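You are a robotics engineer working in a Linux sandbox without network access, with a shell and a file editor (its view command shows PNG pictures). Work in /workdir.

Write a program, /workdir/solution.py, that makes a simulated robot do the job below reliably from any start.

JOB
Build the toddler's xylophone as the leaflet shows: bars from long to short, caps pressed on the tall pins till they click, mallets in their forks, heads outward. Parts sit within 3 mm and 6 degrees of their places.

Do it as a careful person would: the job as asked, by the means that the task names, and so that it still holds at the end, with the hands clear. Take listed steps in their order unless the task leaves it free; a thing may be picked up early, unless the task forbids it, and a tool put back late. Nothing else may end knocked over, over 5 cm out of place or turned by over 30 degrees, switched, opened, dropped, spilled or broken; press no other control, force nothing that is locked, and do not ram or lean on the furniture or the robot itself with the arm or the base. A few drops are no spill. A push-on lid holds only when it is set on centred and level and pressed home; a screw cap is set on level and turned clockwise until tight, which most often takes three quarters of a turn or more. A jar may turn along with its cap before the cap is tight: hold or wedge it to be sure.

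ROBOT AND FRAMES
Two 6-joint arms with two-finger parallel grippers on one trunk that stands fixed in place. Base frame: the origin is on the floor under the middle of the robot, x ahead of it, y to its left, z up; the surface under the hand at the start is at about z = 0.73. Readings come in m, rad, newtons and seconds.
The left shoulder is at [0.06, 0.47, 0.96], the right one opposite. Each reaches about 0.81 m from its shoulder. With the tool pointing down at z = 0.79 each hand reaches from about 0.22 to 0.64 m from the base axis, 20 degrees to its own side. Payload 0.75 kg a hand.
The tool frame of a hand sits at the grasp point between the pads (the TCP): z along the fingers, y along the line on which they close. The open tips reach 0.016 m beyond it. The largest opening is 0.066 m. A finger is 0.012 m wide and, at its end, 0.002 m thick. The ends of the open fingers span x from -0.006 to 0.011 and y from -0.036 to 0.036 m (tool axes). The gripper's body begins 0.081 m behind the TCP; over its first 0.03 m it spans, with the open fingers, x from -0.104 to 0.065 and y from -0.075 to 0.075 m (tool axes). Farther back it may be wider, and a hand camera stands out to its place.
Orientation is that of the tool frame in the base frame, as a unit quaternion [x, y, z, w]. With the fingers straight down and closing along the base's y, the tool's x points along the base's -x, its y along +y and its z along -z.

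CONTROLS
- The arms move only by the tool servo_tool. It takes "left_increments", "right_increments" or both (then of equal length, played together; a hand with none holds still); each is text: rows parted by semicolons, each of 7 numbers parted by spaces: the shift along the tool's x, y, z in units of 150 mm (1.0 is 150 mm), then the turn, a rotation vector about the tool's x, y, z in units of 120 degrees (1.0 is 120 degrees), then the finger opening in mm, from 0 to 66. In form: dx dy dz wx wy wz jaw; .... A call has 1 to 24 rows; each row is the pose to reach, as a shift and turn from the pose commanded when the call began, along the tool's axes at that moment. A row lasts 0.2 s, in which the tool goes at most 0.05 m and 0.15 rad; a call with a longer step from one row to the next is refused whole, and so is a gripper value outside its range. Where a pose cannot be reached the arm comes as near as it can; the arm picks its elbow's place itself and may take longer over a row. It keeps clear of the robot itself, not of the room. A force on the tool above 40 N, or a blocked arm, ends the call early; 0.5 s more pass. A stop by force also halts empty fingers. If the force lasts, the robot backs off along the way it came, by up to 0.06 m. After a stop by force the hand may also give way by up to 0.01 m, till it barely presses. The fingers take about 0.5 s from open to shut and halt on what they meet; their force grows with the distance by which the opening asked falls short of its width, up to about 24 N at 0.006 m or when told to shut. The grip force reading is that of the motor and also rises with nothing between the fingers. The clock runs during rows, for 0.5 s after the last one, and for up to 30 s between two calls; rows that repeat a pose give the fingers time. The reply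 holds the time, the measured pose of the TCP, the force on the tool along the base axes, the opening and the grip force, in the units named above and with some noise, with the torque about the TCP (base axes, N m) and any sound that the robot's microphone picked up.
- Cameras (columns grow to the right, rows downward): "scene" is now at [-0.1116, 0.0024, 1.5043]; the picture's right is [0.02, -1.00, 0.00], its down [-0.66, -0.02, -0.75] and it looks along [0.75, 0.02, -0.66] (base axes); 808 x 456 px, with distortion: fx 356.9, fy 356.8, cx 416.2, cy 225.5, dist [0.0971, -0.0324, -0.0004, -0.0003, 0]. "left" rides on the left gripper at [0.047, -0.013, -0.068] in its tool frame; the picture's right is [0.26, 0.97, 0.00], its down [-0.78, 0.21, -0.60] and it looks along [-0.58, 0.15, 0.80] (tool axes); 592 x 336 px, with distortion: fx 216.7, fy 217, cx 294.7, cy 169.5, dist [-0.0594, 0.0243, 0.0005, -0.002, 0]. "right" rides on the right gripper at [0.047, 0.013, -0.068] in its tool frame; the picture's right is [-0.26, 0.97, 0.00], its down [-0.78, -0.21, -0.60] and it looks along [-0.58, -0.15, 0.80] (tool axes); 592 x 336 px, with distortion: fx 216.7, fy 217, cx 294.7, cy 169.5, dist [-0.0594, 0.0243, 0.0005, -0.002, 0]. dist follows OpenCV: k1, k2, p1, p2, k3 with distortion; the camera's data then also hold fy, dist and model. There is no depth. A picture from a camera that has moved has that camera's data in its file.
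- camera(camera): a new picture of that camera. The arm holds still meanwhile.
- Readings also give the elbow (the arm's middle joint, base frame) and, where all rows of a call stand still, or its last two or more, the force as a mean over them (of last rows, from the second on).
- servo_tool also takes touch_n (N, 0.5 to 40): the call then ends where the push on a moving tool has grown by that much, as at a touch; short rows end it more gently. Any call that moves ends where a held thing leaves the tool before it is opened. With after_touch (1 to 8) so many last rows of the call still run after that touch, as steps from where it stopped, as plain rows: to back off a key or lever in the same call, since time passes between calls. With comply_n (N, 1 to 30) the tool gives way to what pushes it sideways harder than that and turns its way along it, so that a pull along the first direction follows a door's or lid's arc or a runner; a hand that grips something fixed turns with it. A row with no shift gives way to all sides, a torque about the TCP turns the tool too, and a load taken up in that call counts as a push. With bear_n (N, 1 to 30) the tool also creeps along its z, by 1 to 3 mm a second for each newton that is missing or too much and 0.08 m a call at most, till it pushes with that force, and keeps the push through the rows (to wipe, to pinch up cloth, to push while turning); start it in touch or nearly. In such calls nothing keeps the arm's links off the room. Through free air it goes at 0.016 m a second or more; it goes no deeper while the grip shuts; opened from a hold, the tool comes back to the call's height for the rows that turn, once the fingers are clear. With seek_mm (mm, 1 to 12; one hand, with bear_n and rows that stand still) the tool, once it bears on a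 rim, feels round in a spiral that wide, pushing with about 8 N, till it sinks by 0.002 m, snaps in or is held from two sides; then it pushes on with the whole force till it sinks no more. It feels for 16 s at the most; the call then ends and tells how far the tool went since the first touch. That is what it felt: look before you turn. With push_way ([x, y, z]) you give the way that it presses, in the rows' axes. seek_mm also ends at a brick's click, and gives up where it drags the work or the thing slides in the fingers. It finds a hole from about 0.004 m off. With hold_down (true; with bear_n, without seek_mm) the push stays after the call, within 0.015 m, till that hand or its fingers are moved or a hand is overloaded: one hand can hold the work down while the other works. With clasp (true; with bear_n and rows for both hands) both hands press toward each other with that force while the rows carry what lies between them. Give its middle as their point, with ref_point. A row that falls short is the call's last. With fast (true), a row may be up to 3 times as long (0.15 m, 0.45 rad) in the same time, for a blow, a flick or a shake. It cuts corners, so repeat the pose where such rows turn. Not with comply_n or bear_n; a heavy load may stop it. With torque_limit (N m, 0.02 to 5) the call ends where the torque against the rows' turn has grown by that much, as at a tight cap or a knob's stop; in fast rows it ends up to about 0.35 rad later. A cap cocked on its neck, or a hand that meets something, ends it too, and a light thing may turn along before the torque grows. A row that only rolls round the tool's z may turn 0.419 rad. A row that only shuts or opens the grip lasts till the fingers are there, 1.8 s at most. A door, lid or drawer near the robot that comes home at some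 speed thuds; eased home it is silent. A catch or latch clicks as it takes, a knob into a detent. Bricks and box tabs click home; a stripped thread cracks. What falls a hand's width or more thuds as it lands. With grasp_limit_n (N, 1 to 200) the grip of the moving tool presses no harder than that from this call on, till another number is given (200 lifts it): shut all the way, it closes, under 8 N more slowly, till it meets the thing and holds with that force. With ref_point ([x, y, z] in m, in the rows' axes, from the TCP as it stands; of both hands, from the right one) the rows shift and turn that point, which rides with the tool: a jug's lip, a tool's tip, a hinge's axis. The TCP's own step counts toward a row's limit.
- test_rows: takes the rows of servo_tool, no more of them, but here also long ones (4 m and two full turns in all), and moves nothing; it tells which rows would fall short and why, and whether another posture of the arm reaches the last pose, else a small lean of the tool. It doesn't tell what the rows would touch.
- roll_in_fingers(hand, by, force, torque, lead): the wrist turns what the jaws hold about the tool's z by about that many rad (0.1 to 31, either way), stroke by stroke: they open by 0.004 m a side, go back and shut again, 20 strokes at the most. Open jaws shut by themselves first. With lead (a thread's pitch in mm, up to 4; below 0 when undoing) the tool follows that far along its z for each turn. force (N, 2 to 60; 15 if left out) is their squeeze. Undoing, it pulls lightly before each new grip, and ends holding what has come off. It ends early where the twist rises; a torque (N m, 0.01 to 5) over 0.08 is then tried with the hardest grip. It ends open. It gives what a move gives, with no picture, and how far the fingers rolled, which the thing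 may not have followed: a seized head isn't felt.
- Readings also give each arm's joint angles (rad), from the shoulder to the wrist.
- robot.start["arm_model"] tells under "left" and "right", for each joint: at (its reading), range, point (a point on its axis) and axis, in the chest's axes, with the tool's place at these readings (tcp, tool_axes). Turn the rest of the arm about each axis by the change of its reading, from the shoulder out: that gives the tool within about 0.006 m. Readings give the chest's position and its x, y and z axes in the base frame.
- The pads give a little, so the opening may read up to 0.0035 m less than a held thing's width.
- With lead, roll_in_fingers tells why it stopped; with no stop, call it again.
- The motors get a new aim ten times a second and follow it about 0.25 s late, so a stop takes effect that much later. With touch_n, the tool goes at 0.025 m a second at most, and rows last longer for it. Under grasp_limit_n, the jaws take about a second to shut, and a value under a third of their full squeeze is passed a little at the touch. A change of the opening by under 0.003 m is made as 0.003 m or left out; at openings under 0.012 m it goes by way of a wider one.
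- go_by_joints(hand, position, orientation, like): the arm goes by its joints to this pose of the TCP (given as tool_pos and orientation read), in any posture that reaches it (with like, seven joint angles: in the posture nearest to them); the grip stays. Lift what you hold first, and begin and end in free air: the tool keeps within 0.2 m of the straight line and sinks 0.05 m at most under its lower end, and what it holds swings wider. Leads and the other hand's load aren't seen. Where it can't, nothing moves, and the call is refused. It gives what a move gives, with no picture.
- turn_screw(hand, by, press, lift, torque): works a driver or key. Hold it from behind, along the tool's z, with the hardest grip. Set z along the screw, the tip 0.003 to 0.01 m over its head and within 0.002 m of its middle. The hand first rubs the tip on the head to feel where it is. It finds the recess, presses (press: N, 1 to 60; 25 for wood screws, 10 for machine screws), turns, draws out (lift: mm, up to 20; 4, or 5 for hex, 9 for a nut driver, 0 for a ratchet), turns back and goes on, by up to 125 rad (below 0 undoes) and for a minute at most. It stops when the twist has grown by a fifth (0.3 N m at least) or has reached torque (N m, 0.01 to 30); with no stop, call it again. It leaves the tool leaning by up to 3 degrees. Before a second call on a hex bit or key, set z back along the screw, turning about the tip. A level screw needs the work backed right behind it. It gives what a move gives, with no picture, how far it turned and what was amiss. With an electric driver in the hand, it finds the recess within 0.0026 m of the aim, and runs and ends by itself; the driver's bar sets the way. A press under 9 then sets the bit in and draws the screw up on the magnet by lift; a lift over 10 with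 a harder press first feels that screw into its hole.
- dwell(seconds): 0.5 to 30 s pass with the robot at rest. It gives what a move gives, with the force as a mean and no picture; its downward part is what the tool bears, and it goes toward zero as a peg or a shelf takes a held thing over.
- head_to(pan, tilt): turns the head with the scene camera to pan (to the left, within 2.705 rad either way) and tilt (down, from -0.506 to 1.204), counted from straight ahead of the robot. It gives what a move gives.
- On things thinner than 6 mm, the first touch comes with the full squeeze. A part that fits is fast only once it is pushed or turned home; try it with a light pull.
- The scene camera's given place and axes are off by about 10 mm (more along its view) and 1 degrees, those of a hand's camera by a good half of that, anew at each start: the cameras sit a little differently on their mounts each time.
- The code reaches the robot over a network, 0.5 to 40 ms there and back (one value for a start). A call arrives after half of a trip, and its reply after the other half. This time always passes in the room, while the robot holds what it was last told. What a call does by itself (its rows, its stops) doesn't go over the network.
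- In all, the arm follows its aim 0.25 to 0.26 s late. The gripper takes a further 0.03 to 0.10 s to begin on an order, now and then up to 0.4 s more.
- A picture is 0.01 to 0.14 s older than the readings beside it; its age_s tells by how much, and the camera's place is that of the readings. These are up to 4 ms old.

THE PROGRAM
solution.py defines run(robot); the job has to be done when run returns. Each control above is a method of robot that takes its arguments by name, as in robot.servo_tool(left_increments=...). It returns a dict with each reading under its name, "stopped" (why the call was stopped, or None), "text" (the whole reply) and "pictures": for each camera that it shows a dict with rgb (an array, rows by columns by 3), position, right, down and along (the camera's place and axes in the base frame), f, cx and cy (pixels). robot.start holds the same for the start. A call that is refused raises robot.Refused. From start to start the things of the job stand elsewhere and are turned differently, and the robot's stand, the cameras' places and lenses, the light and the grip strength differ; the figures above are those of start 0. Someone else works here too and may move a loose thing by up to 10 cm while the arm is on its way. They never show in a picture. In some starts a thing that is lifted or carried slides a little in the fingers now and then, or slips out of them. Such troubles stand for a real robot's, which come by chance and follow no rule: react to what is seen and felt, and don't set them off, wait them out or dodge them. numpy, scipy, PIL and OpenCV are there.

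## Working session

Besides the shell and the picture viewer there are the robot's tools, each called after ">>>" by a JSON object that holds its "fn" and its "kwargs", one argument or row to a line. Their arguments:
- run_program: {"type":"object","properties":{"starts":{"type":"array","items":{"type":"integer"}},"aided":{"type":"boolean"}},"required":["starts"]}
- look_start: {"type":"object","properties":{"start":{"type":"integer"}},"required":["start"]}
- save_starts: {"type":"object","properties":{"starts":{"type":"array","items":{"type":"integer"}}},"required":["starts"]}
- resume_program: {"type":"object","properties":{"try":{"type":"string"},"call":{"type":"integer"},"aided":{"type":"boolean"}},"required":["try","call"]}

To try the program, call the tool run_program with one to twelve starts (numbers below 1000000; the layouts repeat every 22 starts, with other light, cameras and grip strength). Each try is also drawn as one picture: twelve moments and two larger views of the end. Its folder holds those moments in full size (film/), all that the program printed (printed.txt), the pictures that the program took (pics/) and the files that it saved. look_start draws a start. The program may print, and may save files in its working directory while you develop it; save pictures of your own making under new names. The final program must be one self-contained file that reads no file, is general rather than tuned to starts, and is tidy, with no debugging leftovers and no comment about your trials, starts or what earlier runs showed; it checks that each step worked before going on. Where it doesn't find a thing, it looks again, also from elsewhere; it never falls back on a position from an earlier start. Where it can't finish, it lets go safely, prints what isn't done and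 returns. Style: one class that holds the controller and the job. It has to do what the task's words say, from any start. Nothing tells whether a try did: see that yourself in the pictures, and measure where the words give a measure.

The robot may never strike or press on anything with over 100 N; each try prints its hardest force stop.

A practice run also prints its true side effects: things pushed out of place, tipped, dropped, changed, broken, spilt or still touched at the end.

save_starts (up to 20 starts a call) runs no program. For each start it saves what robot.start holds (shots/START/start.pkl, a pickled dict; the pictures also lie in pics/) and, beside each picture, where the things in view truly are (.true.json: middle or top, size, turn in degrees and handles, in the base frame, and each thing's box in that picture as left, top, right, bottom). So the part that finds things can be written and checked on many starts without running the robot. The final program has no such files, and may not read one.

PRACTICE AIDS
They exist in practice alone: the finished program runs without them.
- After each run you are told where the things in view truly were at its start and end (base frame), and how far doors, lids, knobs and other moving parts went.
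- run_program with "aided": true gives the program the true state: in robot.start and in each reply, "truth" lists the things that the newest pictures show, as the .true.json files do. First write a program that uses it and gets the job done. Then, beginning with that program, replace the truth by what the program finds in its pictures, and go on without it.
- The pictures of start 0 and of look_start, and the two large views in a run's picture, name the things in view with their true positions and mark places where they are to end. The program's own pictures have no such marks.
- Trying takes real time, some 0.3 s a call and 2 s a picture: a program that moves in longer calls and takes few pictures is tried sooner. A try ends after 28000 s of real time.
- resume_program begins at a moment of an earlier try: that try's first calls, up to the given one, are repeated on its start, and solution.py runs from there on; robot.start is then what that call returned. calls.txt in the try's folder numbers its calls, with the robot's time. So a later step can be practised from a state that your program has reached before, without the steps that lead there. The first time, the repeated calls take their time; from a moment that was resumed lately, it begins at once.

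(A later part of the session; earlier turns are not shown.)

```bash
cd /workdir; cat src/c_vision.py src/d_control.py
```

```text
# ---------------------------------------------------------------- pictures

def make_view(picture, T, balance):
    """A picture with its lens and the camera's pose T; `free` marks what the hand doesn't hide."""
    image = picture["rgb"].astype(np.float32) * np.float32(balance)
    return SimpleNamespace(image=image, T=T, free=np.ones(image.shape[:2], np.uint8),
                           focal=np.array([picture["f"], picture["fy"]]),
                           centre=np.array([picture["cx"], picture["cy"]]), lens=picture["dist"])


def project(view, points):
    """Pixels of points given in the camera's axes."""
    depth = np.maximum(points[..., 2], 1e-4)
    x, y = points[..., 0] / depth, points[..., 1] / depth
    r = np.minimum(x * x + y * y, 4)
    k1, k2, p1, p2, k3 = view.lens
    gain = 1 + r * (k1 + r * (k2 + r * k3))
    bent = np.stack([x * gain + 2 * p1 * x * y + p2 * (r + 2 * x * x),
                     y * gain + p1 * (r + 2 * y * y) + 2 * p2 * x * y], -1)
    return np.clip(bent * view.focal + view.centre, -1e4, 1e4)


def pixels_of(view, points):
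    return project(view, apply(inv(view.T), points))


def sample(image, pixels, smooth=cv2.INTER_CUBIC):
    if not pixels.size:
        return np.zeros(pixels.shape[:-1] + image.shape[2:], image.dtype)
    rows = np.float32(pixels).reshape(-1, pixels.shape[-2], 2)
    values = cv2.remap(image, rows, None, smooth, borderMode=cv2.BORDER_REPLICATE)
    return values.reshape(pixels.shape[:-1] + image.shape[2:])


def in_sight(view, pixels):
    size = np.array(view.free.shape[::-1])
    inside = ((pixels > 3) & (pixels < size - 4)).all(-1)
    return inside & (sample(view.free, pixels, cv2.INTER_NEAREST) > 0)


def hide(view, corners, margin=3):
    """Marks the convex thing with these corners, in the camera's axes, as being in the way."""
    points = corners[:, None] + (corners - corners[:, None]) * np.linspace(0, 0.5, 9)[:, None, None, None]
    points = points.reshape(-1, 3)
    points = points[length(points[:, :2]) < 2.5 * points[:, 2]]
    if len(points) > 2:
        outline = cv2.convexHull(np.int32(np.round(project(view, points))))
        cv2.fillConvexPoly(view.free, outline, 0)
        cv2.polylines(view.free, [outline], True, 0, 2 * margin)


def shadowed(points, eye, boxes):
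    """Which points lie behind one of the boxes, seen from the eye."""
    if not boxes:
        return np.zeros(len(points), bool)
    back = inv(np.array([b.T for b in boxes]))
    half = np.array([b.half for b in boxes])[:, None] + MM
    start = apply(back, points)
    ray = unit(apply(back, eye[None]) - start) + 1e-9
    first, second = (-half - start) / ray, (half - start) / ray
    enter, leave = np.minimum(first, second).max(-1), np.maximum(first, second).min(-1)
    return ((enter < leave) & (leave > 3 * MM)).any(0)


def traced(view, outline, T, boxes):
    """The outline's rows that no box hides, with their pixels and outward normals."""
    to_camera = inv(view.T) @ T
    rows = outline(inv(to_camera)[:3, 3])
    rows = rows[~shadowed(apply(T, rows[:, :3]), view.T[:3, 3], boxes)]
    pixels = project(view, apply(to_camera, rows[:, :3]))
    along, out = (project(view, apply(to_camera, rows[:, :3] + 1e-4 * rows[:, k:k + 3])) - pixels for k in (3, 6))
    normals = unit(along)[:, ::-1] * [1, -1]
    return rows, pixels, normals * np.where((normals * out).sum(1) < 0, -1, 1)[:, None]


def find_edges(image, pixels, normals, mixes, reach):
    """Looks along each normal for the nearest strong edge: its offset in pixels, and if there is one."""
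    steps = np.arange(-reach - 1.5, reach + 1.51, 0.25)
    line = pixels[:, None] + normals[:, None] * steps[:, None]
    profile = np.mean([sample(image, line + k * normals[:, None, ::-1] * [1, -1]) for k in (-0.8, 0, 0.8)], 0)
    slope = ndimage.gaussian_filter1d(profile, 2, axis=1, order=1) * 4
    if image.ndim == 2:
        strength = -slope
    else:
        strength = np.where(mixes.any(1)[:, None], (slope * mixes[:, None]).sum(-1), length(slope) * 0.7)
    peak = (strength[:, 5:-5] >= strength[:, 4:-6]) & (strength[:, 5:-5] >= strength[:, 6:-4])
    weighted = strength[:, 5:-5] * peak * np.exp(-0.5 * (steps[5:-5] / reach) ** 2)
    best, each = np.argmax(weighted, 1) + 5, np.arange(len(pixels))
    before, top, after = (strength[each, best + k] for k in (-1, 0, 1))
    offsets = steps[best] + 0.25 * np.clip(0.5 * (before - after) / (before - 2 * top + after - 1e-9), -1, 1)
    return offsets, (weighted.max(1) > 0) & (top > 5)


def fit_outline(views, outline, expected, covariance, reaches, start=None, boxes=(), layer="image"):
    """Moves a thing's pose till its outline lies on the edges in the views.

    The covariance, in the thing's own axes, tells how far it may be from the expected pose.
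    The result has the pose, its covariance, and the number and share of the points that agree.
    """
    T = expected if start is None else start
    prior = inv(covariance)
    information, count, total = prior, 0, 1
    for reach in reaches:
        slopes, offsets, total = [np.zeros((0, 6))], [np.zeros(0)], 0
        for view in views:
            rows, pixels, normals = traced(view, outline, T, boxes)
            keep = in_sight(view, pixels)
            if keep.sum() < 3:
                continue
            rows, pixels, normals = rows[keep], pixels[keep], normals[keep]
            offset, found = find_edges(getattr(view, layer), pixels, normals, rows[:, 9:], reach)
            to_camera = inv(view.T) @ T
            pull = np.stack([((project(view, apply(to_camera, rows[:, :3] + 1e-5 * axis)) - pixels) * normals).sum(1)
                             for axis in (EX, EY, EZ)], -1) / 1e-5
            slopes.append(np.c_[pull, np.cross(rows[:, :3], pull)][found])
            offsets.append(offset[found])
            total += len(rows)
        slopes, offsets = np.vstack(slopes), np.concatenate(offsets)
        astray, step = to_twist(inv(expected) @ T), np.zeros(6)
        for scale in (2, 1, 0.5, 0.3, 0.3):
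            weights = 1 / (1 + ((offsets - slopes @ step) / (scale * reach)) ** 2) / (0.3 + 0.2 * reach) ** 2
            information = slopes.T @ (slopes * weights[:, None]) + prior
            step = np.linalg.solve(information, slopes.T @ (weights * offsets) - prior @ astray)
        T = T @ from_twist(step)
        count = int((abs(offsets - slopes @ step) < 0.7).sum())
    return SimpleNamespace(T=T, covariance=inv(information), count=count, share=count / max(total, 1))


def best_placement(views, outline, candidates, boxes=(), blur=2.5):
    """Of poses that are turned much alike, the one that lays the outline on the strongest edges."""
    scores = np.zeros(len(candidates))
    for view in views:
        rows, _, normals = traced(view, outline, candidates[len(candidates) // 2], boxes)
        every = max(1, len(rows) // 120)
        rows, across = rows[::every], blur * normals[::every]
        soft = cv2.GaussianBlur(view.image, (0, 0), blur)
        for first in range(0, len(candidates), 4000):
            pixels = project(view, apply(inv(view.T) @ candidates[first:first + 4000], rows[:, :3]))
            rise = sample(soft, pixels + across, cv2.INTER_LINEAR) - sample(soft, pixels - across, cv2.INTER_LINEAR)
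            strength = np.sqrt(np.clip((rise * rows[:, 9:]).sum(-1), 0, 60))
            scores[first:first + 4000] += (strength * in_sight(view, pixels)).sum(1)
    return candidates[np.argmax(scores)]


# ---------------------------------------------------------------- the controller and the job

class Setback(Exception):
    """A step didn't work out; the job looks at things afresh and goes on."""


class XylophoneBuilder:
    # What is estimated: for each arm its joint offsets, its base's place and its camera's mount,
    # and then the frame's x, y and heading.
    ARM_STATE = {"left": slice(0, 15), "right": slice(15, 30)}
    FRAME_STATE = slice(30, 33)
    ARM_DOUBT = np.r_[np.array([1.5, 1.5, 1.5, 3, 3, 3]) * DEG, np.array([2, 2, 6]) * MM, [0.5 * MM] * 3, [0.3 * DEG] * 3]
    FRAME_DOUBT = np.array([0.03, 0.03, 5 * DEG])

    def __init__(self, robot):
        self.robot = robot
        self.reading = robot.start
        self.command = {hand: self.joints(hand) for hand in HANDS}
        self.jaw = {hand: 66 * MM for hand in HANDS}
        # How far each joint trails its command when it has moved down and when it has moved up.
        self.trails = {hand: np.array([[-6, -33, -22, -7, -5, -7], [6, -3, -4, 7, 4, 7]]) * 0.001 for hand in HANDS}
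        self.correction = {hand: np.eye(4) for hand in HANDS}
        self.anchored = {hand: False for hand in HANDS}
        self.held = {hand: None for hand in HANDS}
        self.surroundings = []
        self.mount = dict(MOUNT)
        self.balance = {hand: np.ones(3) for hand in HANDS}
        self.state = np.zeros(33)
        self.doubt = np.diag(np.r_[self.ARM_DOUBT, self.ARM_DOUBT, self.FRAME_DOUBT] ** 2)

    # ------------------------------------------------------------ where the hands are

    def joints(self, hand):
        """The joint angles as the motors read them."""
        rotation = Rotation.from_quat(self.reading[hand + "_orientation"]).as_matrix()
        return inverse(hand, pose(rotation, self.reading[hand + "_tool_pos"]))

    def tool_at(self, hand, q, state=None):
        """Where the tool truly is when the motors read q."""
        arm = (self.state if state is None else state)[self.ARM_STATE[hand]]
        return shift(*(arm[6:9] - MAT_HEIGHT * EZ)) @ forward(hand, q + arm[:6])

    def joints_for(self, hand, T):
        arm = self.state[self.ARM_STATE[hand]]
        q = inverse(hand, shift(*(MAT_HEIGHT * EZ - arm[6:9])) @ T)
        out_of_reach = q[..., 2] <= 0
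        q = q - arm[:6]
        q[..., 2] = np.where(out_of_reach, np.minimum(q[..., 2], 0), q[..., 2])
        q[..., 5] = (q[..., 5] + np.pi) % (2 * np.pi) - np.pi
        return q

    def tool(self, hand):
        return self.correction[hand] @ self.tool_at(hand, self.joints(hand))

    def camera_mount(self, hand, state=None):
        return from_twist((self.state if state is None else state)[self.ARM_STATE[hand]][9:]) @ self.mount[hand]

    def frame(self, state=None):
        x, y, yaw = (self.state if state is None else state)[self.FRAME_STATE]
        return flat(x, y, 0, yaw)

    # ------------------------------------------------------------ moving

    def call(self, control, **arguments):
        reply = getattr(self.robot, control)(**arguments)
        if "left_tool_pos" in reply:
            self.reading = reply
        return reply

    def send(self, hand, rows, **options):
        """Plays joint commands, one to a row. Returns False if the robot cut the move short."""
        for first in range(0, len(rows), 24):
            poses = forward(hand, np.vstack([self.command[hand], rows[first:first + 24]]))
            strides = to_twist(inv(poses[:-1]) @ poses[1:])
            fast = bool(length(strides[:, :3]).max() > 0.049 or length(strides[:, 3:]).max() > 0.147)
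            steps = to_twist(inv(poses[0]) @ poses[1:]) / np.repeat([0.15, 120 * DEG], 3)
            text = "; ".join(" ".join(f"{v:.6f}" for v in step) + f" {self.jaw[hand] / MM:.1f}" for step in steps)
            reply = self.call("servo_tool", **{hand + "_increments": text}, fast=fast, **options)
            self.command[hand] = np.array(rows[first:first + 24][-1])
            if reply["stopped"]:
                self.command[hand], self.anchored[hand] = self.joints(hand), False
                return False
        return True

    def weight(self, q):
        """The shoulder's trail grows with the arm's outreach."""
        scale = np.ones_like(q)
        scale[..., 1] = np.maximum(0.3, (np.sin(q[..., 1]) + np.sin(q[..., 1] + q[..., 2])) / 1.85)
        return scale

    def follow(self, hand, waypoints, pace, rest=1):
        """Runs through joint readings, leading each joint by its trail. Pace 1 is 0.2 m a second."""
        corners = np.vstack([self.joints(hand), waypoints])
        at = np.linspace(0, len(corners) - 1, 40 * len(corners))
        path = np.stack([np.interp(at, np.arange(len(corners)), column) for column in corners.T], -1)
        poses = forward(hand, path)
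        steps = to_twist(inv(poses[:-1]) @ poses[1:])
        effort = np.max([length(steps[:, :3]) / 0.04, length(steps[:, 3:]) / 0.14,
                         abs(np.diff(path, axis=0)).max(1) / 0.2], 0) / pace
        done = np.r_[0, np.cumsum(effort + 1e-9)]
        ramp = np.ones(1)
        while ramp.sum() < done[-1] or (pace > 1 and len(ramp) < 3):
            count = np.arange(len(ramp) + 1) + 1
            ramp = np.minimum(1, np.minimum(count, count[::-1]) / (1 + pace))
        marks = np.r_[0, np.cumsum(ramp)] / ramp.sum() * done[-1]
        path = np.stack([np.interp(marks, done, column) for column in path.T], -1)
        back, forth = self.trails[hand][:, None] * self.weight(path)
        lead, rows = np.clip(self.command[hand] - path[0], back[0], forth[0]), []
        for k in range(1, len(path)):
            way = (path[k] - path[k - 1]) * len(path)
            lead = np.where(way > 0.0005, forth[k], np.where(way < -0.0005, back[k], lead))
            if k == 1 and abs(path[0] + lead - self.command[hand])[:3].max() > 0.004:
                rows.append(path[0] + lead)
            rows.append(path[k] + lead)
        rows = np.clip(rows + rows[-1:] * rest, JOINT_LOW - JOINT_SPARE, JOINT_HIGH + JOINT_SPARE)
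        return self.send(hand, rows)

    def glide(self, hand, goal, point=(0, 0, 0), pace=0.5, free=True):
        """Moves the tool straight to a pose nearby and returns by how much a point of it misses.

        The wrist sticks and slips, so its small turns are left out and the arm makes up for them.
        A move that is free of contact also shows how far the joints trail at present.
        """
        start, here = self.joints(hand), self.tool(hand)
        twist, back = to_twist(inv(here) @ goal), inv(self.correction[hand])
        poses = back @ here @ from_twist(np.outer([0.25, 0.5, 0.75, 1], twist))
        path = self.joints_for(hand, poses)
        path[:, 5] = start[5] + (path[:, 5] - start[5] + np.pi) % (2 * np.pi) - np.pi
        path = np.where((abs(path[-1] - start) < 0.012) & (np.arange(6) > 2), start, path)
        for _ in range(3):
            path = np.clip(path, JOINT_LOW - JOINT_SPARE, JOINT_HIGH + JOINT_SPARE)
            spots = apply(self.tool_at(hand, (path + 1e-5 * np.eye(4, 6, -1)[:, None]).reshape(-1, 6)), [point])
            spots = spots.reshape(4, -1, 3)
            slopes = (spots[1:] - spots[0]).transpose(1, 2, 0) / 1e-5
            path[:, :3] += (np.linalg.pinv(slopes, 0.02) @ (apply(poses, [point])[:, 0] - spots[0])[..., None])[..., 0]
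        if not self.follow(hand, path, pace):
            raise Setback("a move was cut short: " + str(self.reading["stopped"]))
        if free:
            end = self.joints(hand)
            for joint in np.flatnonzero(abs(path[-1] - start)[:3] > 0.0005):
                way = int(path[-1, joint] > path[-2, joint])
                self.trails[hand][way, joint] = (self.command[hand] - end)[joint] / self.weight(end)[joint]
        return apply(self.tool(hand), point) - apply(goal, point)

    def anchor(self, hand):
        """Gives the arm an absolute command, so that the increments that follow count from a known pose."""
        q = self.command[hand]
        T = forward(hand, q)
        like = (q - [0, 0.195, -0.195, 0, 0, 0]) * np.where([1, 0, 0, 1, 0, 1], -SIDE[hand], 1)
        self.call("go_by_joints", hand=hand, position=T[:3, 3].tolist(),
                  orientation=Rotation.from_matrix(T[:3, :3]).as_quat().tolist(), like=np.insert(like, 2, 0).tolist())
        self.anchored[hand] = True

    def hand_pieces(self, hand, jaw=None):
        return np.concatenate([finger_pieces(self.jaw[hand] if jaw is None else jaw), body_pieces(hand)])

    def obstacles(self):
        return self.surroundings + moved(self.frame(), frame_boxes())

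    def raised(self, hand, q, height):
        """Joint angles for the tool that much higher, and drawn in a little."""
        T = forward(hand, q)
        inward = unit((SHOULDER[hand] - T[:3, 3]) * [1, 1, 0])
        above = inverse(hand, shift(*(height * (EZ + 0.25 * inward))) @ T)
        above[5] = q[5] + (above[5] - q[5] + np.pi) % (2 * np.pi) - np.pi
        return np.clip(above, JOINT_LOW, JOINT_HIGH)

    def travel(self, hand, goal, pace=2.0):
        """Takes the hand through free air to a pose, by the lowest way that keeps clear of everything."""
        if not self.anchored[hand]:
            self.anchor(hand)
        self.correction[hand] = np.eye(4)
        start, end = self.joints(hand), np.clip(self.joints_for(hand, goal), JOINT_LOW, JOINT_HIGH)
        pieces, boxes = self.hand_pieces(hand), self.obstacles()
        if self.held[hand]:
            pieces = np.concatenate([pieces, corners_of(moved(self.held[hand].in_hand, self.held[hand].boxes))])
        ends = clearances(pieces, self.tool_at(hand, np.array([start, end])), boxes)
        ways = []
        for height in (0, 0.03, 0.06, 0.1, 0.15, 0.21):
            corners = np.array([start, self.raised(hand, start, height), self.raised(hand, end, height), end])
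            path = np.vstack([np.linspace(a, b, n) for a, b, n in zip(corners, corners[1:], (4, 30, 4))])
            poses = self.tool_at(hand, path)
            wanted = np.minimum(0.03, np.min([gap - 2 * MM + 0.15 * length(poses[:, :3, 3] - T[:3, 3])
                                              for gap, T in zip(ends, poses[[0, -1]])], 0))
            ways.append(((clearances(pieces, poses, boxes) - wanted).min(), corners))
            if ways[-1][0] >= 0:
                break
        if not self.follow(hand, max(ways, key=lambda way: way[0])[1][1:], pace):
            raise Setback("a move was cut short: " + str(self.reading["stopped"]))

    # ------------------------------------------------------------ looking

    def look(self, hand):
        picture = self.call("camera", camera=hand)["pictures"][hand]
        q = self.joints(hand)
        view = make_view(picture, self.tool(hand) @ self.camera_mount(hand), self.balance[hand])
        view.hand, view.q, view.jaw = hand, q, self.reading[hand + "_grip_width"]
        return view

    def cover_fingers(self, view):
        for piece in finger_pieces(view.jaw):
            hide(view, apply(inv(self.camera_mount(view.hand)), piece))

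    def find_mount(self, views):
        """Measures where a camera sits on its hand from the outline of the fingers."""
        hand = views[0].hand
        views = [SimpleNamespace(**{**vars(view), "T": MOUNT[hand], "free": np.ones_like(view.free)}) for view in views]
        steps = np.arange(-16.5, 17, 1.5) * MM

        def outline(eye):
            return finger_outline(views[0].jaw, eye)

        start = best_placement(views, outline, pose(np.eye(3), grid(steps, steps, steps)), blur=2)
        fit = fit_outline(views, outline, np.eye(4), spread(5, 0.35), (5, 4, 3, 2, 1.5, 1.5), start)
        self.mount[hand] = inv(fit.T) @ MOUNT[hand]
        return fit

    def sight_frame(self, view, search=False):
        """Fits the frame in a view and refines the estimates by it. Tells whether the frame was found."""
        hand, arm = view.hand, self.ARM_STATE[view.hand]

        def camera(state):
            return self.tool_at(hand, view.q, state) @ self.camera_mount(hand, state)

        view.T, frame = camera(self.state), self.frame()
        slopes = np.array([to_twist(inv(frame) @ view.T @ inv(camera(state)) @ self.frame(state))
                           for state in self.state + 1e-6 * np.eye(33)]).T / 1e-6
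        play = slopes[:, arm][:, 9:] @ spread(0.4, 0.15) @ slopes[:, arm][:, 9:].T
        boxes = self.view_blockers()
        reaches, start, loosened = (4, 3, 2, 1.5), frame, self.doubt.copy()
        loosened[self.FRAME_STATE, self.FRAME_STATE] += np.diag((self.FRAME_DOUBT * (1 if search else 0.1)) ** 2)
        if search:
            steps = np.arange(-0.12, 0.121, 0.004)
            moves = grid(steps, steps, np.arange(-15, 16, 3) * DEG)
            start = best_placement([view], frame_outline, frame @ pose(about(EZ, moves[:, 2]), moves * [1, 1, 0]))
            reaches = (8, 6, 5, 4, 3, 2, 1.5)
        carried = moved(start @ inv(frame), boxes)
        covariance = slopes @ loosened @ slopes.T + play
        fit = fit_outline([view], frame_outline, frame, covariance, reaches, start, carried)
        view.fit = fit
        if fit.share < 0.45 or fit.count < 40:
            return False
        surprise = to_twist(inv(frame) @ fit.T)
        settled = slopes @ self.doubt @ slopes.T + play
        view.chi = surprise @ np.linalg.solve(settled + fit.covariance, surprise)
        if surprise @ np.linalg.solve(settled + fit.covariance, surprise) < 25:
            covariance = settled
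            fit = fit_outline([view], frame_outline, frame, covariance, (1.5,), fit.T, carried)
        else:
            self.doubt = loosened
        gain = self.doubt @ slopes.T @ inv(covariance)
        self.state = self.state + gain @ to_twist(inv(frame) @ fit.T)
        self.doubt = self.doubt - gain @ (covariance - fit.covariance) @ gain.T
        view.T = self.frame() @ inv(fit.T) @ view.T
        return True

    def view_blockers(self):
        return moved(self.frame(), frame_boxes()[1:])
```

```bash
cd /workdir; cat dev/dev.py dev/off.py dev/x2.py dev/t2.py dev/mk.sh; cat shots/0/pics/000_scene.true.json | head -80
```

```text
import pickle, time
np.set_printoptions(linewidth=200,suppress=True,precision=1)
def show(T): x=to_twist(T); return np.r_[x[:3]*1000,np.degrees(x[3:])]
class Dev(XylophoneBuilder):
    def __init__(s,r): s.log=[('start',{},r.start,None,0)]; super().__init__(r)
    def call(s,c,**k):
        t=time.time(); r=super().call(c,**k); s.log.append((c,k,r,{h:s.command[h].copy() for h in HANDS},time.time()-t))
        if r.get('stopped'): print('STOPPED',c,r['stopped'])
        return r
    def save(s): pickle.dump(s.log[1:],open('log.pkl','wb'))
exec(open('/workdir/dev/main.py').read())
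import pickle,sys,time,glob,json
sys.path.insert(0,'/workdir/dev'); from sheet import sheet
np.set_printoptions(linewidth=220,suppress=True,precision=1)
def show(T): x=to_twist(T); return np.r_[x[:3]*1000,np.degrees(x[3:])]
def replay(run):
    L=pickle.load(open(run+'/log.pkl','rb')); s=XylophoneBuilder(SimpleNamespace(start=L[0][2])); V=[]
    for i,l in enumerate(L):
        if 'left_tool_pos' in l[2]: s.reading=l[2]
        if l[0]=='camera' and l[1]['camera']!='scene':
            s.robot.camera=lambda camera:l[2]; v=s.look(l[1]['camera']); v.n=i+1; V.append(v)
    return s,V
def draw(v,outs,k=2,boxes=()):
    im=cv2.resize(np.uint8(np.clip(v.image[:,:,::-1],0,255)),None,fx=k,fy=k,interpolation=cv2.INTER_CUBIC)
    c,_=cv2.findContours(cv2.resize(v.free,None,fx=k,fy=k,interpolation=0),cv2.RETR_LIST,cv2.CHAIN_APPROX_NONE); cv2.drawContours(im,c,-1,(255,0,255),1)
    for o,T in outs:
        r,p,n=traced(v,o,T,boxes)
        for u in p[in_sight(v,p)]: cv2.circle(im,tuple(np.int32(np.round(((u+.5)*k-.5)*16))),16,(0,255,0),-1,cv2.LINE_AA,4)
    cv2.putText(im,str(getattr(v,'n','')),(4,16),0,.6,(0,255,255),1)
    return im
def run(robot):
    s=Dev(robot)
    try:
        s.state[30:]=[.52,0,0]
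        s.surroundings=[box(shift(.5,0,0),[1,1,.02]),box(shift(.78,0,.12),[.06,.25,.14]),box(shift(0,0,0),[.19,1,.11])]
        P=lambda h,az,t,x,y,z:pose(leaning(az*DEG*SIDE[h],t*DEG),[x,y*SIDE[h],z])
        s.travel('right',P('right',5,30,.36,.35,.26))
        for h in HANDS:
            for a in [(0,36,.50,.08,.20),(0,36,.53,.07,.12),(-5,50,.45,.10,.14),(-15,15,.50,.14,.15),(0,36,.57,.32,.21),(30,36,.52,.48,.22),(5,30,.36,.35,.26)]:
                T=P(h,*a); s.travel(h,T); print(h,'%.2f'%leeway(s.joints_for(h,T)),show(inv(T)@s.tool(h)),s.reading['clock']); s.look(h)
        if abs(robot.start['left_tool_pos'][1]-.0478)<.002:
            rng=np.random.default_rng(0)
            for h,a in(('left',(0,38,.55,.035,.12)),('right',(-50,40,.58,.05,.12))):
                T=P(h,*a); s.travel(h,T); pt=np.array([.01,0,.012])
                for d in [(0,0,-.02),(0,0,-.02),(0,0,0)]+[tuple(np.r_[rng.normal(0,.0015,2),z]) for z in(-.004,0,0,-.002,0,0)]+[(0,0,.03),(0,0,-.02),(0,0,-.01)]:
                    T=shift(*d)@T
                    for k in range(4):
                        e=s.glide(h,T,pt); print(h,np.array(d)*1000,k,e*1000,show(inv(T)@s.tool(h))[3:],s.trails[h][:,:3].ravel()*1000,s.reading['clock'])
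                        if length(e[:2])<.0004 and abs(e[2])<.001: break
                s.travel(h,P(h,5,30,.36,.35,.26))
    finally: s.save()
exec(open('/workdir/dev/main.py').read())
import pickle,sys
np.set_printoptions(linewidth=200,suppress=True,precision=1)
L=pickle.load(open(sys.argv[1]+'/log.pkl','rb'))
for i,(c,k,r,cmd,t) in enumerate(L):
    if 'left_tool_pos' not in r: continue
    h=k.get('hand') or ('left' if 'left_increments' in k else 'right')
    T=pose(Rotation.from_quat(r[h+'_orientation']).as_matrix(),r[h+'_tool_pos'])
    extra=[l for l in r['text'].split('\n') if not l.startswith(('left_','right_','chest','head','clock'))]
    if c=='servo_tool':
        rows=np.array([[float(v) for v in x.split()] for x in k[h+'_increments'].split(';')])
        C=forward(h,cmd[h])@from_twist(rows[-1,:6]*np.repeat([.15,120*DEG],3))
        print(i+1,h,len(rows),r['clock'],'%.1f'%t,(T-C)[:3,3]*1000,np.degrees(to_twist(T@inv(C))[3:]),extra)
#!/bin/bash
# builds solution.py from src/, with optional dev tails
cd /workdir; cat src/*.py > dev/main.py; cat dev/main.py "$@" > solution.py; python3 -m py_compile solution.py && wc -l solution.py
{"time_s": 0.0, "things": [{"name": "xylophone frame", "centre": [0.521, -0.035, 0.766], "size": [0.37, 0.192, 0.054], "yaw": -90.0, "tilt": 0, "foot_top_z": [0.739, 0.793], "box": [373, 252, 518, 318]}, {"name": "red tone bar", "centre": [0.595, -0.326, 0.744], "size": [0.024, 0.16, 0.011], "yaw": -88.0, "tilt": 0, "foot_top_z": [0.739, 0.75], "box": [544, 259, 559, 293]}, {"name": "orange tone bar", "centre": [0.595, 0.2, 0.744], "size": [0.024, 0.151, 0.011], "yaw": -93.0, "tilt": 0, "foot_top_z": [0.739, 0.75], "box": [354, 244, 372, 285]}, {"name": "yellow tone bar", "centre": [0.575, 0.417, 0.744], "size": [0.024, 0.143, 0.011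], "yaw": 69.0, "tilt": 0, "foot_top_z": [0.739, 0.75], "box": [266, 248, 307, 286]}, {"name": "green tone bar", "centre": [0.595, -0.382, 0.744], "size": [0.024, 0.138, 0.011], "yaw": -91.0, "tilt": 0, "foot_top_z": [0.739, 0.75], "box": [556, 254, 579, 290]}, {"name": "teal tone bar", "centre": [0.595, -0.27, 0.744], "size": [0.024, 0.131, 0.011], "yaw": -88.0, "tilt": 0, "foot_top_z": [0.739, 0.75], "box": [517, 250, 537, 287]}, {"name": "blue tone bar", "centre": [0.485, 0.322, 0.744], "size": [0.024, 0.123, 0.011], "yaw": -69.0, "tilt": 0, "foot_top_z": [0.739, 0.75], "box": [305, 273, 320, 313]}, {"name": "purple tone bar", "centre": [0.611, -0.467, 0.744], "size": [0.024, 0.116, 0.011], "yaw": 119.0, "tilt": 0, "foot_top_z": [0.739, 0.75], "box": [577, 254, 618, 283]}, {"name": "pink tone bar", "centre": [0.697, 0.343, 0.744], "size": [0.024, 0.113, 0.011], "yaw": -98.0, "tilt": 0, "foot_top_z": [0.739, 0.75], "box": [313, 225, 334, 252]}, {"name": "xylophone mallet", "centre": [0.676, 0.062, 0.755], "size": [0.161, 0.026, 0.026], "yaw": 90.0, "tilt": 7, "foot_top_z": [0.74, 0.769], "box": [387, 238, 427, 246]}, {"name": "xylophone mallet", "centre": [0.675, -0.133, 0.755], "size": [0.161, 0.026, 0.026], "yaw": -90.0, "tilt": 7, "foot_top_z": [0.74, 0.769], "box": [450, 241, 503, 249]}, {"name": "pin cap", "centre": [0.683, 0.271, 0.746], "size": [0.016, 0.016, 0.014], "yaw": 70.0, "tilt": 0, "foot_top_z": [0.739, 0.753], "box": [343, 238, 348, 245]}, {"name": "pin cap", "centre": [0.391, -0.404, 0.746], "size": [0.016, 0.016, 0.014], "yaw": -65.0, "tilt": 0, "foot_top_z": [0.739, 0.753], "box": [597, 330, 605, 338]}, {"name": "pin cap", "centre": [0.395, 0.183, 0.746], "size": [0.016, 0.016, 0.014], "yaw": 4.0, "tilt": 0, "foot_top_z": [0.739, 0.753], "box": [354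, 318, 361, 326]}, {"name": "pin cap", "centre": [0.37, -0.296, 0.737], "size": [0.016, 0.016, 0.014], "yaw": -21.0, "tilt": 0, "foot_top_z": [0.73, 0.744], "box": [551, 337, 559, 346]}, {"name": "pin cap", "centre": [0.396, 0.224, 0.746], "size": [0.016, 0.016, 0.014], "yaw": -126.0, "tilt": 0, "foot_top_z": [0.739, 0.753], "box": [338, 317, 345, 325]}]}
```

View /workdir/start0/pics/000_scene.png

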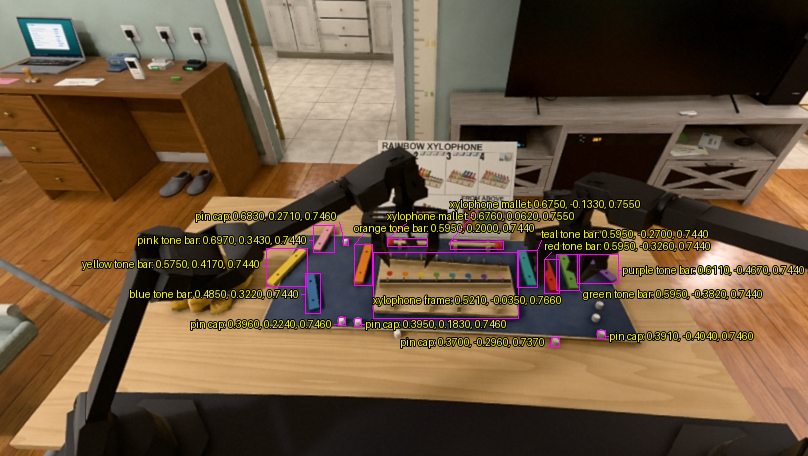

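```bash
cd /workdir; cat dev/sheet.py; cat runs/008_start0/printed.txt; ls runs/008_start0 runs/008_start0/pics
```

```text
import sys,cv2,numpy as np
def sheet(files,cols,scale,out='/workdir/v/a.png',crop=None):
    ims=[]
    for f in files:
        im=cv2.imread(f) if isinstance(f,str) else f
        if crop: im=im[crop[1]:crop[3],crop[0]:crop[2]]
        im=cv2.resize(im,None,fx=scale,fy=scale,interpolation=cv2.INTER_CUBIC if scale>=1 else cv2.INTER_AREA)
        if isinstance(f,str): cv2.putText(im,f.split('/')[-1][:-4],(4,14),0,0.45,(0,255,255),1)
        ims.append(im)
    h=max(i.shape[0] for i in ims);w=max(i.shape[1] for i in ims)
    S=np.zeros((h*((len(ims)+cols-1)//cols),w*cols,3),np.uint8)
    for k,im in enumerate(ims): S[k//cols*h:k//cols*h+im.shape[0],k%cols*w:k%cols*w+im.shape[1]]=im
    cv2.imwrite(out,S)
if __name__=='__main__': sheet(sys.argv[3:],int(sys.argv[1]),float(sys.argv[2]))
left 0.62 [-1.4 -1.4  2.8  0.3 -0.1  0.5] 9.0
left 0.42 [-1.5  0.4  2.5  0.3  0.   0.3] 10.6
left 0.43 [-0.8  2.9  1.8 -0.2 -0.1 -0. ] 12.4
left 0.33 [ 0.9 -0.7  2.3 -0.2 -0.5 -0.3] 14.6
left 0.35 [ 2.   0.4 -0.4  0.4 -0.3 -0. ] 16.6
left 0.44 [ 0.2 -1.9  0.2  0.2 -0.1 -0. ] 18.5
left 0.63 [-2.6 -1.1 -1.1  0.1 -0.2 -0.2] 20.5
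right 0.62 [ 0.2 -1.6  0.4 -0.5 -0.1  0.1] 22.9
right 0.42 [ 0.7  0.6  0.2 -0.3  0.2  0. ] 24.5
right 0.43 [-1.7 -0.3  1.2  0.1 -0.3 -0. ] 26.3
right 0.33 [-1.3 -0.4  1.1  0.1 -0.4  0.3] 28.4
right 0.35 [-2.9 -0.3  2.2 -0.2 -0.1  0.5] 30.4
right 0.44 [ 1.3  0.7  1.9 -0.4 -0.1  0.2] 32.4
right 0.63 [-1.9 -0.8 -1.   0.3 -0.4  0.3] 34.4
left [  0.   0. -20.] 0 [ 0.6  1.4 -5.9] [ 0.1 -0.2  0.4] [ -6.  -33.  -22.    6.  -10.5  -7.8] 38.1
left [  0.   0. -20.] 1 [-1.2  1.7 -6.2] [ 0.5 -0.3  0.4] [ -4.9 -43.  -22.    6.  -10.5  -6.1] 39.2
left [  0.   0. -20.] 2 [ 0.4 -1.   1.5] [-0.1  0.3 -0. ] [ -4.9 -42.9 -18.2   6.  -10.5  -6.1] 40.4
left [  0.   0. -20.] 3 [ 0.3 -0.8  3. ] [-0.4  0.4 -0. ] [ -4.9 -42.9 -18.2   5.8 -10.5 -13.1] 41.5
left [  0.   0. -20.] 0 [ 1.2 -0.9  0. ] [0.1 0.1 0. ] [ -4.9 -42.9  -2.3   5.9 -18.5 -13.1] 42.8
left [  0.   0. -20.] 1 [ 2.3 -1.7  5. ] [-0.2  0.6 -0.5] [ -4.9 -40.3  -2.3   5.9 -18.5  -7. ] 44.0
left [  0.   0. -20.] 2 [-2.1 -0.7 -1.3] [ 0.2 -0.1 -0.3] [ -2.2 -40.3  -2.3   5.9 -18.2  -9.8] 45.2
left [  0.   0. -20.] 3 [-1.9  2.3 -2.6] [ 0.7 -0.6  0.1] [ -2.2 -40.3  -8.1   5.5 -17.4  -9.8] 46.4
left [0 0 0] 0 [ 0.  -0.4  0.9] [-0.2  0.2 -0.2] [ -2.2 -37.5 -13.2   6.7 -17.4  -9.8] 47.5
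left [0 0 0] 1 [ 0.1 -0.6  0.7] [-0.2  0.  -0.2] [ -2.2 -37.5 -13.2   6.7 -18.3  -9.8] 48.6
left [0 0 0] 2 [ 0.4 -0.6  1.2] [-0.2  0.1 -0.2] [ -2.2 -37.5 -13.2   6.7 -18.3  -6.6] 49.7
left [0 0 0] 3 [ 0.3 -0.1  1. ] [-0.1  0.  -0. ] [ -2.2 -37.5 -13.2   6.7 -18.3  -6. ] 50.7
left [ 0.2 -0.2 -4. ] 0 [ 1.4 -0.6  5.4] [-0.3  0.4 -0.5] [ -2.2 -37.5 -18.6   6.7  -8.7  -6. ] 51.8
left [ 0.2 -0.2 -4. ] 1 [-0.6  1.2 -3.1] [ 0.3 -0.3 -0.3] [ -2.7 -37.5 -18.6   6.7 -14.5  -1.7] 53.0
left [ 0.2 -0.2 -4. ] 2 [ 1.5 -0.8  1.6] [-0.1  0.2 -0.5] [ -2.7 -39.2 -11.4   6.7 -14.5  -1.7] 54.1
left [ 0.2 -0.2 -4. ] 3 [ 0.5 -0.4 -0.3] [-0.1  0.  -0.3] [ -3.7 -39.  -11.4   6.7 -14.5  -3.7] 55.2
left [1.  0.2 0. ] 0 [-0.4  0.7 -0.4] [ 0.2 -0.1  0.1] [ -3.7 -40.8 -11.4   7.3 -14.5  -3.7] 56.4
left [1.  0.2 0. ] 1 [-0.1  0.3  0. ] [ 0.3 -0.2 -0.4] [ -3.7 -40.8  -6.2   7.3 -16.2  -3.7] 57.5
left [-0.8  0.5  0. ] 0 [ 0.9 -0.6  0.4] [-0.1  0.  -0.1] [ -3.7 -44.3  -6.2   7.9 -16.2   2.7] 58.6
left [-0.8  0.5  0. ] 1 [ 0.1 -0.6  0.4] [-0.3 -0.1 -0.1] [ -3.7 -41.6  -6.2   7.9 -16.2  -1.5] 59.8
left [-0.8  0.5  0. ] 2 [ 1.1  3.2 -0.3] [ 0.3 -0.4 -0.1] [ -3.7 -42.9  -6.2   7.9 -16.2   2.6] 60.9
left [-0.8  0.5  0. ] 3 [0.9 2.1 0.1] [ 0.4 -0.4 -0.1] [ -6.2 -42.9  -3.1   7.9 -17.    2.6] 62.0
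left [ 2.   1.4 -2. ] 0 [0.9 0.9 0.4] [ 0.1 -0.2 -0.2] [ -6.2 -42.9  -3.1   7.3 -18.3   5.5] 63.2
left [ 2.   1.4 -2. ] 1 [-0.   0.5 -0.1] [ 0.  -0.4 -0.1] [ -7.5 -42.9  -3.1   7.3 -17.9   5.5] 64.3
left [ 2.   1.4 -2. ] 2 [-0.2  0.6 -0.5] [ 0.  -0.4 -0.1] [ -7.5 -42.9  -7.1   7.3 -16.7   5.5] 65.5
left [ 2.   1.4 -2. ] 3 [-0.4  0.7 -0.6] [ 0.2 -0.4 -0.2] [ -7.5 -42.9  -8.    7.3 -17.    5.5] 66.4
left [-1.1 -1.9  0. ] 0 [-1.2 -0.8  0.2] [-0.1 -0.2 -0. ] [ -4.8 -42.9 -12.4   7.3 -14.9   5.5] 67.3
left [-1.1 -1.9  0. ] 1 [-0.6  0.8 -0.5] [ 0.2 -0.3 -0.2] [ -4.8 -42.9 -13.4   7.6 -14.7   5.5] 68.5
left [-1.1 -1.9  0. ] 2 [-0.5  0.8 -0.4] [ 0.2 -0.3 -0.2] [ -4.8 -42.9 -17.9   7.6 -12.7   5.5] 69.4
left [-1.1 -1.9  0. ] 3 [ 0.3 -0.6  0.3] [-0.3  0.1 -0.3] [ -4.8 -42.9 -25.4   7.6  -9.6   5.5] 70.5
left [-0.9  0.1  0. ] 0 [-1.   2.8 -3. ] [ 0.4 -0.4  0. ] [ -5.9 -43.1 -25.4   7.6  -9.6  -1.6] 71.7
left [-0.9  0.1  0. ] 1 [ 0.9 -0.5 -0. ] [-0.  -0.1 -0.3] [ -6.5 -43.1 -16.4   7.6 -14.1  -1.6] 72.8
left [-0.9  0.1  0. ] 2 [-0.4 -0.4  1. ] [-0.1 -0.3 -0.3] [ -6.5 -39.7 -16.4   7.6 -14.1  -3.9] 73.9
left [-0.9  0.1  0. ] 3 [2.  1.3 0.7] [-0.3 -0.1 -0.3] [ -6.5 -39.7 -22.4   3.7 -11.   -3.9] 75.1
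left [ 0.  0. 30.] 0 [-0.5  0.9 -0.6] [-0.2 -0.3 -0.4] [ -8.8 -34.4 -32.8   3.7 -11.   -3.9] 76.6
left [ 0.  0. 30.] 1 [ 0.2 -1.1  1.5] [-0.6  0.1 -0.4] [ -8.8 -34.4 -33.6   3.7  -9.   -3.9] 77.8
left [ 0.  0. 30.] 2 [-2.6  0.9 -4.3] [-0.3 -0.7  0. ] [ -8.8 -34.4 -33.6   4.5  -9.  -13.9] 78.9
left [ 0.  0. 30.] 3 [ 1.8 -3.   6. ] [-0.8  0.3 -0.5] [ -8.8 -36.7 -12.7   6.5  -9.  -13.9] 80.0
left [  0.   0. -20.] 0 [-0.9 -3.7  2.3] [-0.5  0.3 -0.2] [ -4.6 -36.7 -12.7   6.5  -7.6 -11.2] 81.3
left [  0.   0. -20.] 1 [ 1.5 -0.1  1. ] [-0.3  0.5 -0.3] [ -4.6 -36.4 -12.7   6.1  -7.6 -12.4] 82.5
left [  0.   0. -20.] 2 [0.4 0.2 0.2] [-0.2  0.1  0.2] [ -6.6 -37.8 -12.7   6.1  -7.6  -6.1] 83.6
left [  0.   0. -20.] 3 [0.3 0.2 0.3] [-0.2  0.1  0.2] [ -7.1 -37.8 -12.7   6.1  -7.6  -6.2] 84.5
left [  0.   0. -10.] 0 [-0.9  2.1 -4.8] [ 0.5 -0.6  0. ] [ -7.9 -37.8 -21.8   6.1 -10.5  -6.2] 85.7
left [  0.   0. -10.] 1 [ 1.3 -0.7  1.1] [ 0.1 -0.1 -0.7] [ -8.2 -42.7  -8.7   6.1 -10.5  -6.2] 86.8
left [  0.   0. -10.] 2 [ 0.6 -1.4  1.7] [ 0.1  0.  -0.6] [ -7.1 -43.1  -8.7   6.1 -10.5  -1.8] 87.8
left [  0.   0. -10.] 3 [1.4 0.4 1.1] [ 0.2 -0.2 -0.8] [ -7.1 -42.7  -8.7   3.2 -10.5   1.9] 88.9
right [  0.   0. -20.] 0 [ 0.3  0.3 -5.2] [ 0.1 -0.5 -0.1] [ -6.3 -33.  -22.    6.  -16.9   8.5] 97.7
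right [  0.   0. -20.] 1 [-1.6 -2.1 -9.2] [ 0.  -1.2  0.1] [ -6.3 -44.4 -22.    6.  -16.9   5.1] 98.9
right [  0.   0. -20.] 2 [0.6 1.5 5.6] [ 0.1  0.3 -0.1] [ -6.3 -37.3 -21.1   6.4 -16.9   5.1] 100.0
right [  0.   0. -20.] 3 [-1.4 -1.5  0.2] [-0.  -0.3 -0.4] [ -6.9 -37.3 -21.1   6.4  -9.1  -7.8] 101.1
right [  0.   0. -20.] 0 [ 0.4 -0.9  1. ] [0. 0. 0.] [ -6.9 -37.3 -22.5   6.4  -6.5  -7.8] 102.3
right [  0.   0. -20.] 1 [-0.3  0.7 -0.7] [ 0.2 -0.1 -0.2] [ -6.9 -37.3 -19.    5.5  -9.4  -7.8] 103.4
right [  0.   0. -20.] 2 [ 0.2  0.3 -0.6] [ 0.1 -0.3 -0.2] [ -7.6 -40.5 -19.    5.5  -9.4  -1.9] 104.5
right [0 0 0] 0 [ 0.1 -0.1 -0.2] [ 0.1 -0.3 -0.2] [ -7.6 -40.8 -19.    5.5  -9.4  -1.9] 105.5
right [-3.5 -0.3 -4. ] 0 [-0.6  0.6 -1.4] [-0.2 -0.1 -0.2] [ -7.6 -43.2 -19.    3.8  -9.4  -2.2] 106.6
right [-3.5 -0.3 -4. ] 1 [-0.  -0.7 -0.2] [-0.2 -0.1  0.5] [ -7.9 -42.7 -19.    3.8  -9.4  -2.3] 107.7
right [-3.5 -0.3 -4. ] 2 [1.8 0.2 0.6] [-0.4  0.  -0.4] [ -7.9 -42.7 -10.5   4.3 -13.1  -2.3] 108.9
right [-3.5 -0.3 -4. ] 3 [ 0.5 -0.3  1.4] [-0.1  0.   0.5] [ -7.8 -39.8 -10.5   4.3 -13.1  -3.4] 110.1
right [-1.9 -1.1  0. ] 0 [-1.  -1.1 -0.2] [-0.1 -0.1 -0.2] [ -7.8 -33.7 -10.5   4.5 -13.1 -18.5] 111.2
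right [-1.9 -1.1  0. ] 1 [-1.8 -1.6 -0.7] [ 0.1 -0.7 -0.7] [ -7.8 -33.7  -9.6   4.5 -10.8 -18.5] 112.4
right [-1.9 -1.1  0. ] 2 [-0.9 -1.1 -1.2] [-0.  -0.5 -0.3] [ -7.8 -33.7 -11.1   5.5 -10.5 -18.5] 113.3
right [-1.9 -1.1  0. ] 3 [-0.9 -0.8 -1.1] [ 0.  -0.4 -0.2] [ -7.8 -33.7 -16.    5.5  -9.4 -18.5] 114.2
right [-0.8 -0.5  0. ] 0 [3.1 2.6 5.7] [ 0.1  0.4 -0.4] [ -7.8 -34.6 -16.    5.5  -9.4 -18.5] 115.4
right [-0.8 -0.5  0. ] 1 [3.9 3.9 7. ] [ 0.   1.  -0.8] [ -7.8 -37.3 -16.    6.3  -9.4   3.3] 116.5
right [-0.8 -0.5  0. ] 2 [ 2.1 -2.  -0.2] [-0.2 -0.2  0.1] [ -5.  -38.9 -16.    6.3  -9.4   7.4] 117.6
right [-0.8 -0.5  0. ] 3 [-3.1 -0.1 -4.5] [ 0.2 -0.6  0.5] [ -5.  -40.9 -16.    3.5  -9.4  -1.8] 118.8
right [ 0.6  1.6 -2. ] 0 [ 0.   1.6 -2. ] [ 0.2 -0.3  0.1] [ -6.7 -40.9  -3.3   3.5 -18.5  -1.8] 119.9
right [ 0.6  1.6 -2. ] 1 [-0.2  1.2 -2. ] [ 0.2 -0.5  0.2] [ -7.9 -48.4  -3.3   3.5 -18.5   7.1] 121.0
right [ 0.6  1.6 -2. ] 2 [-0.9 -0.8  0. ] [ 0.  -0.3  0.2] [ -7.9 -45.7  -3.3   3.5 -18.5   4.7] 122.0
right [ 0.6  1.6 -2. ] 3 [-0.2 -0.7  0.5] [-0.2 -0.1  0.2] [ -7.9 -45.7 -11.4   3.5 -14.1   4.7] 123.1
right [-0.2  2.   0. ] 0 [ 0.5 -1.6 -0.8] [ 0.1 -0.3  0.3] [ -7.9 -45.7  -7.4   7.6 -15.8   4.7] 124.2
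right [-0.2  2.   0. ] 1 [-1.3  0.6 -0.9] [ 0.2 -0.3  0.1] [ -7.9 -45.7  -9.8   5.4 -15.8   4.7] 125.2
right [-0.2  2.   0. ] 2 [0.4 0.  0.9] [ 0.1 -0.1 -0.1] [ -6.9 -45.7  -8.8   5.4 -15.8   4.7] 126.3
right [-0.2  2.   0. ] 3 [-0.3 -0.1 -0.2] [ 0.1 -0.5  0.1] [ -6.9 -45.7  -8.8   5.4 -16.6   8.1] 127.5
right [-1.   0.5  0. ] 0 [-1.4 -1.6 -0.9] [-0.  -0.4 -0. ] [ -6.9 -42.3  -8.8   6.6 -16.6   1.2] 128.6
right [-1.   0.5  0. ] 1 [-1.6  1.5  1.3] [ 0.1 -0.1  0.1] [ -6.9 -42.3 -11.8   3.5 -12.8   1.2] 129.7
right [-1.   0.5  0. ] 2 [-0.   0.7  2.2] [-0.   0.2 -0. ] [ -7.6 -42.3 -16.2   3.5  -8.2   1.2] 130.8
right [-1.   0.5  0. ] 3 [-0.2 -0.8 -1.1] [-0.  -0.3 -0.1] [ -6.9 -42.3 -16.2   3.5  -9.7   1.2] 131.8
right [ 0.  0. 30.] 0 [ 0.4 -1.4 -1.3] [-0.3 -0.1 -0.1] [ -6.9 -42.4 -19.7   4.   -9.7   1.2] 133.3
right [ 0.  0. 30.] 1 [ 1.3 -0.6  1.3] [-0.2 -0.1 -0. ] [ -6.9 -43.6 -11.8   6.5  -9.7   1.2] 134.3
right [ 0.  0. 30.] 2 [-1.5 -1.  -3. ] [-0.1 -0.5  0. ] [ -6.9 -43.6 -11.8   5.5  -9.   -9.2] 135.5
right [ 0.  0. 30.] 3 [-1.4 -0.7 -0.4] [-0.2 -0.2 -0.1] [ -6.9 -39.8 -18.9   5.5  -9.   -9.2] 136.6
right [  0.   0. -20.] 0 [ 1.7 -1.3  0.1] [-0.   0.1  0.1] [ -3.3 -39.8 -18.9   5.5 -10.1  -9.2] 137.8
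right [  0.   0. -20.] 1 [ 0.2 -0.1  1.4] [-0.1  0.2 -0.1] [ -3.3 -36.2 -18.9   4.6 -10.1 -12.5] 138.9
right [  0.   0. -20.] 2 [-0.1  0.7  1.6] [ 0.   0.3 -0.2] [ -3.3 -36.2 -18.1   4.6  -8.2 -12.5] 140.0
right [  0.   0. -20.] 3 [-1.  -0.6 -4.1] [-0.  -0.3 -0.2] [ -4.  -36.2 -18.1   4.6 -13.6 -12.5] 141.2
right [  0.   0. -10.] 0 [1.7 1.7 2.9] [0.1 0.6 0.8] [ -4.  -36.2 -11.3   4.6 -14.1 -12.5] 142.3
right [  0.   0. -10.] 1 [2.  1.7 3.4] [-0.   0.7  0.8] [ -4.6 -36.2 -11.3   4.6 -14.1  -4.7] 143.4
right [  0.   0. -10.] 2 [1.7 0.3 2.4] [-0.2  0.3  0.8] [ -4.6 -36.1 -11.3   4.6 -14.1   2.8] 144.4
right [  0.   0. -10.] 3 [-0.4  0.  -0.5] [-0.2 -0.1 -0. ] [ -4.6 -36.1 -11.3   3.9 -14.2   1.7] 145.5
runs/008_start0:
calls.txt
film
film.png
log.pkl
pics
printed.txt
solution.py

runs/008_start0/pics:
000_left.json
000_left.png
000_right.json
000_right.png
000_scene.json
000_scene.png
006_left.json
006_left.png
009_left.json
009_left.png
011_left.json
011_left.png
013_left.json
013_left.png
016_left.json
016_left.png
018_left.json
018_left.png
020_left.json
020_left.png
023_right.json
023_right.png
025_right.json
025_right.png
027_right.json
027_right.png
030_right.json
030_right.png
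032_right.json
032_right.png
034_right.json
034_right.png
037_right.json
037_right.png
```

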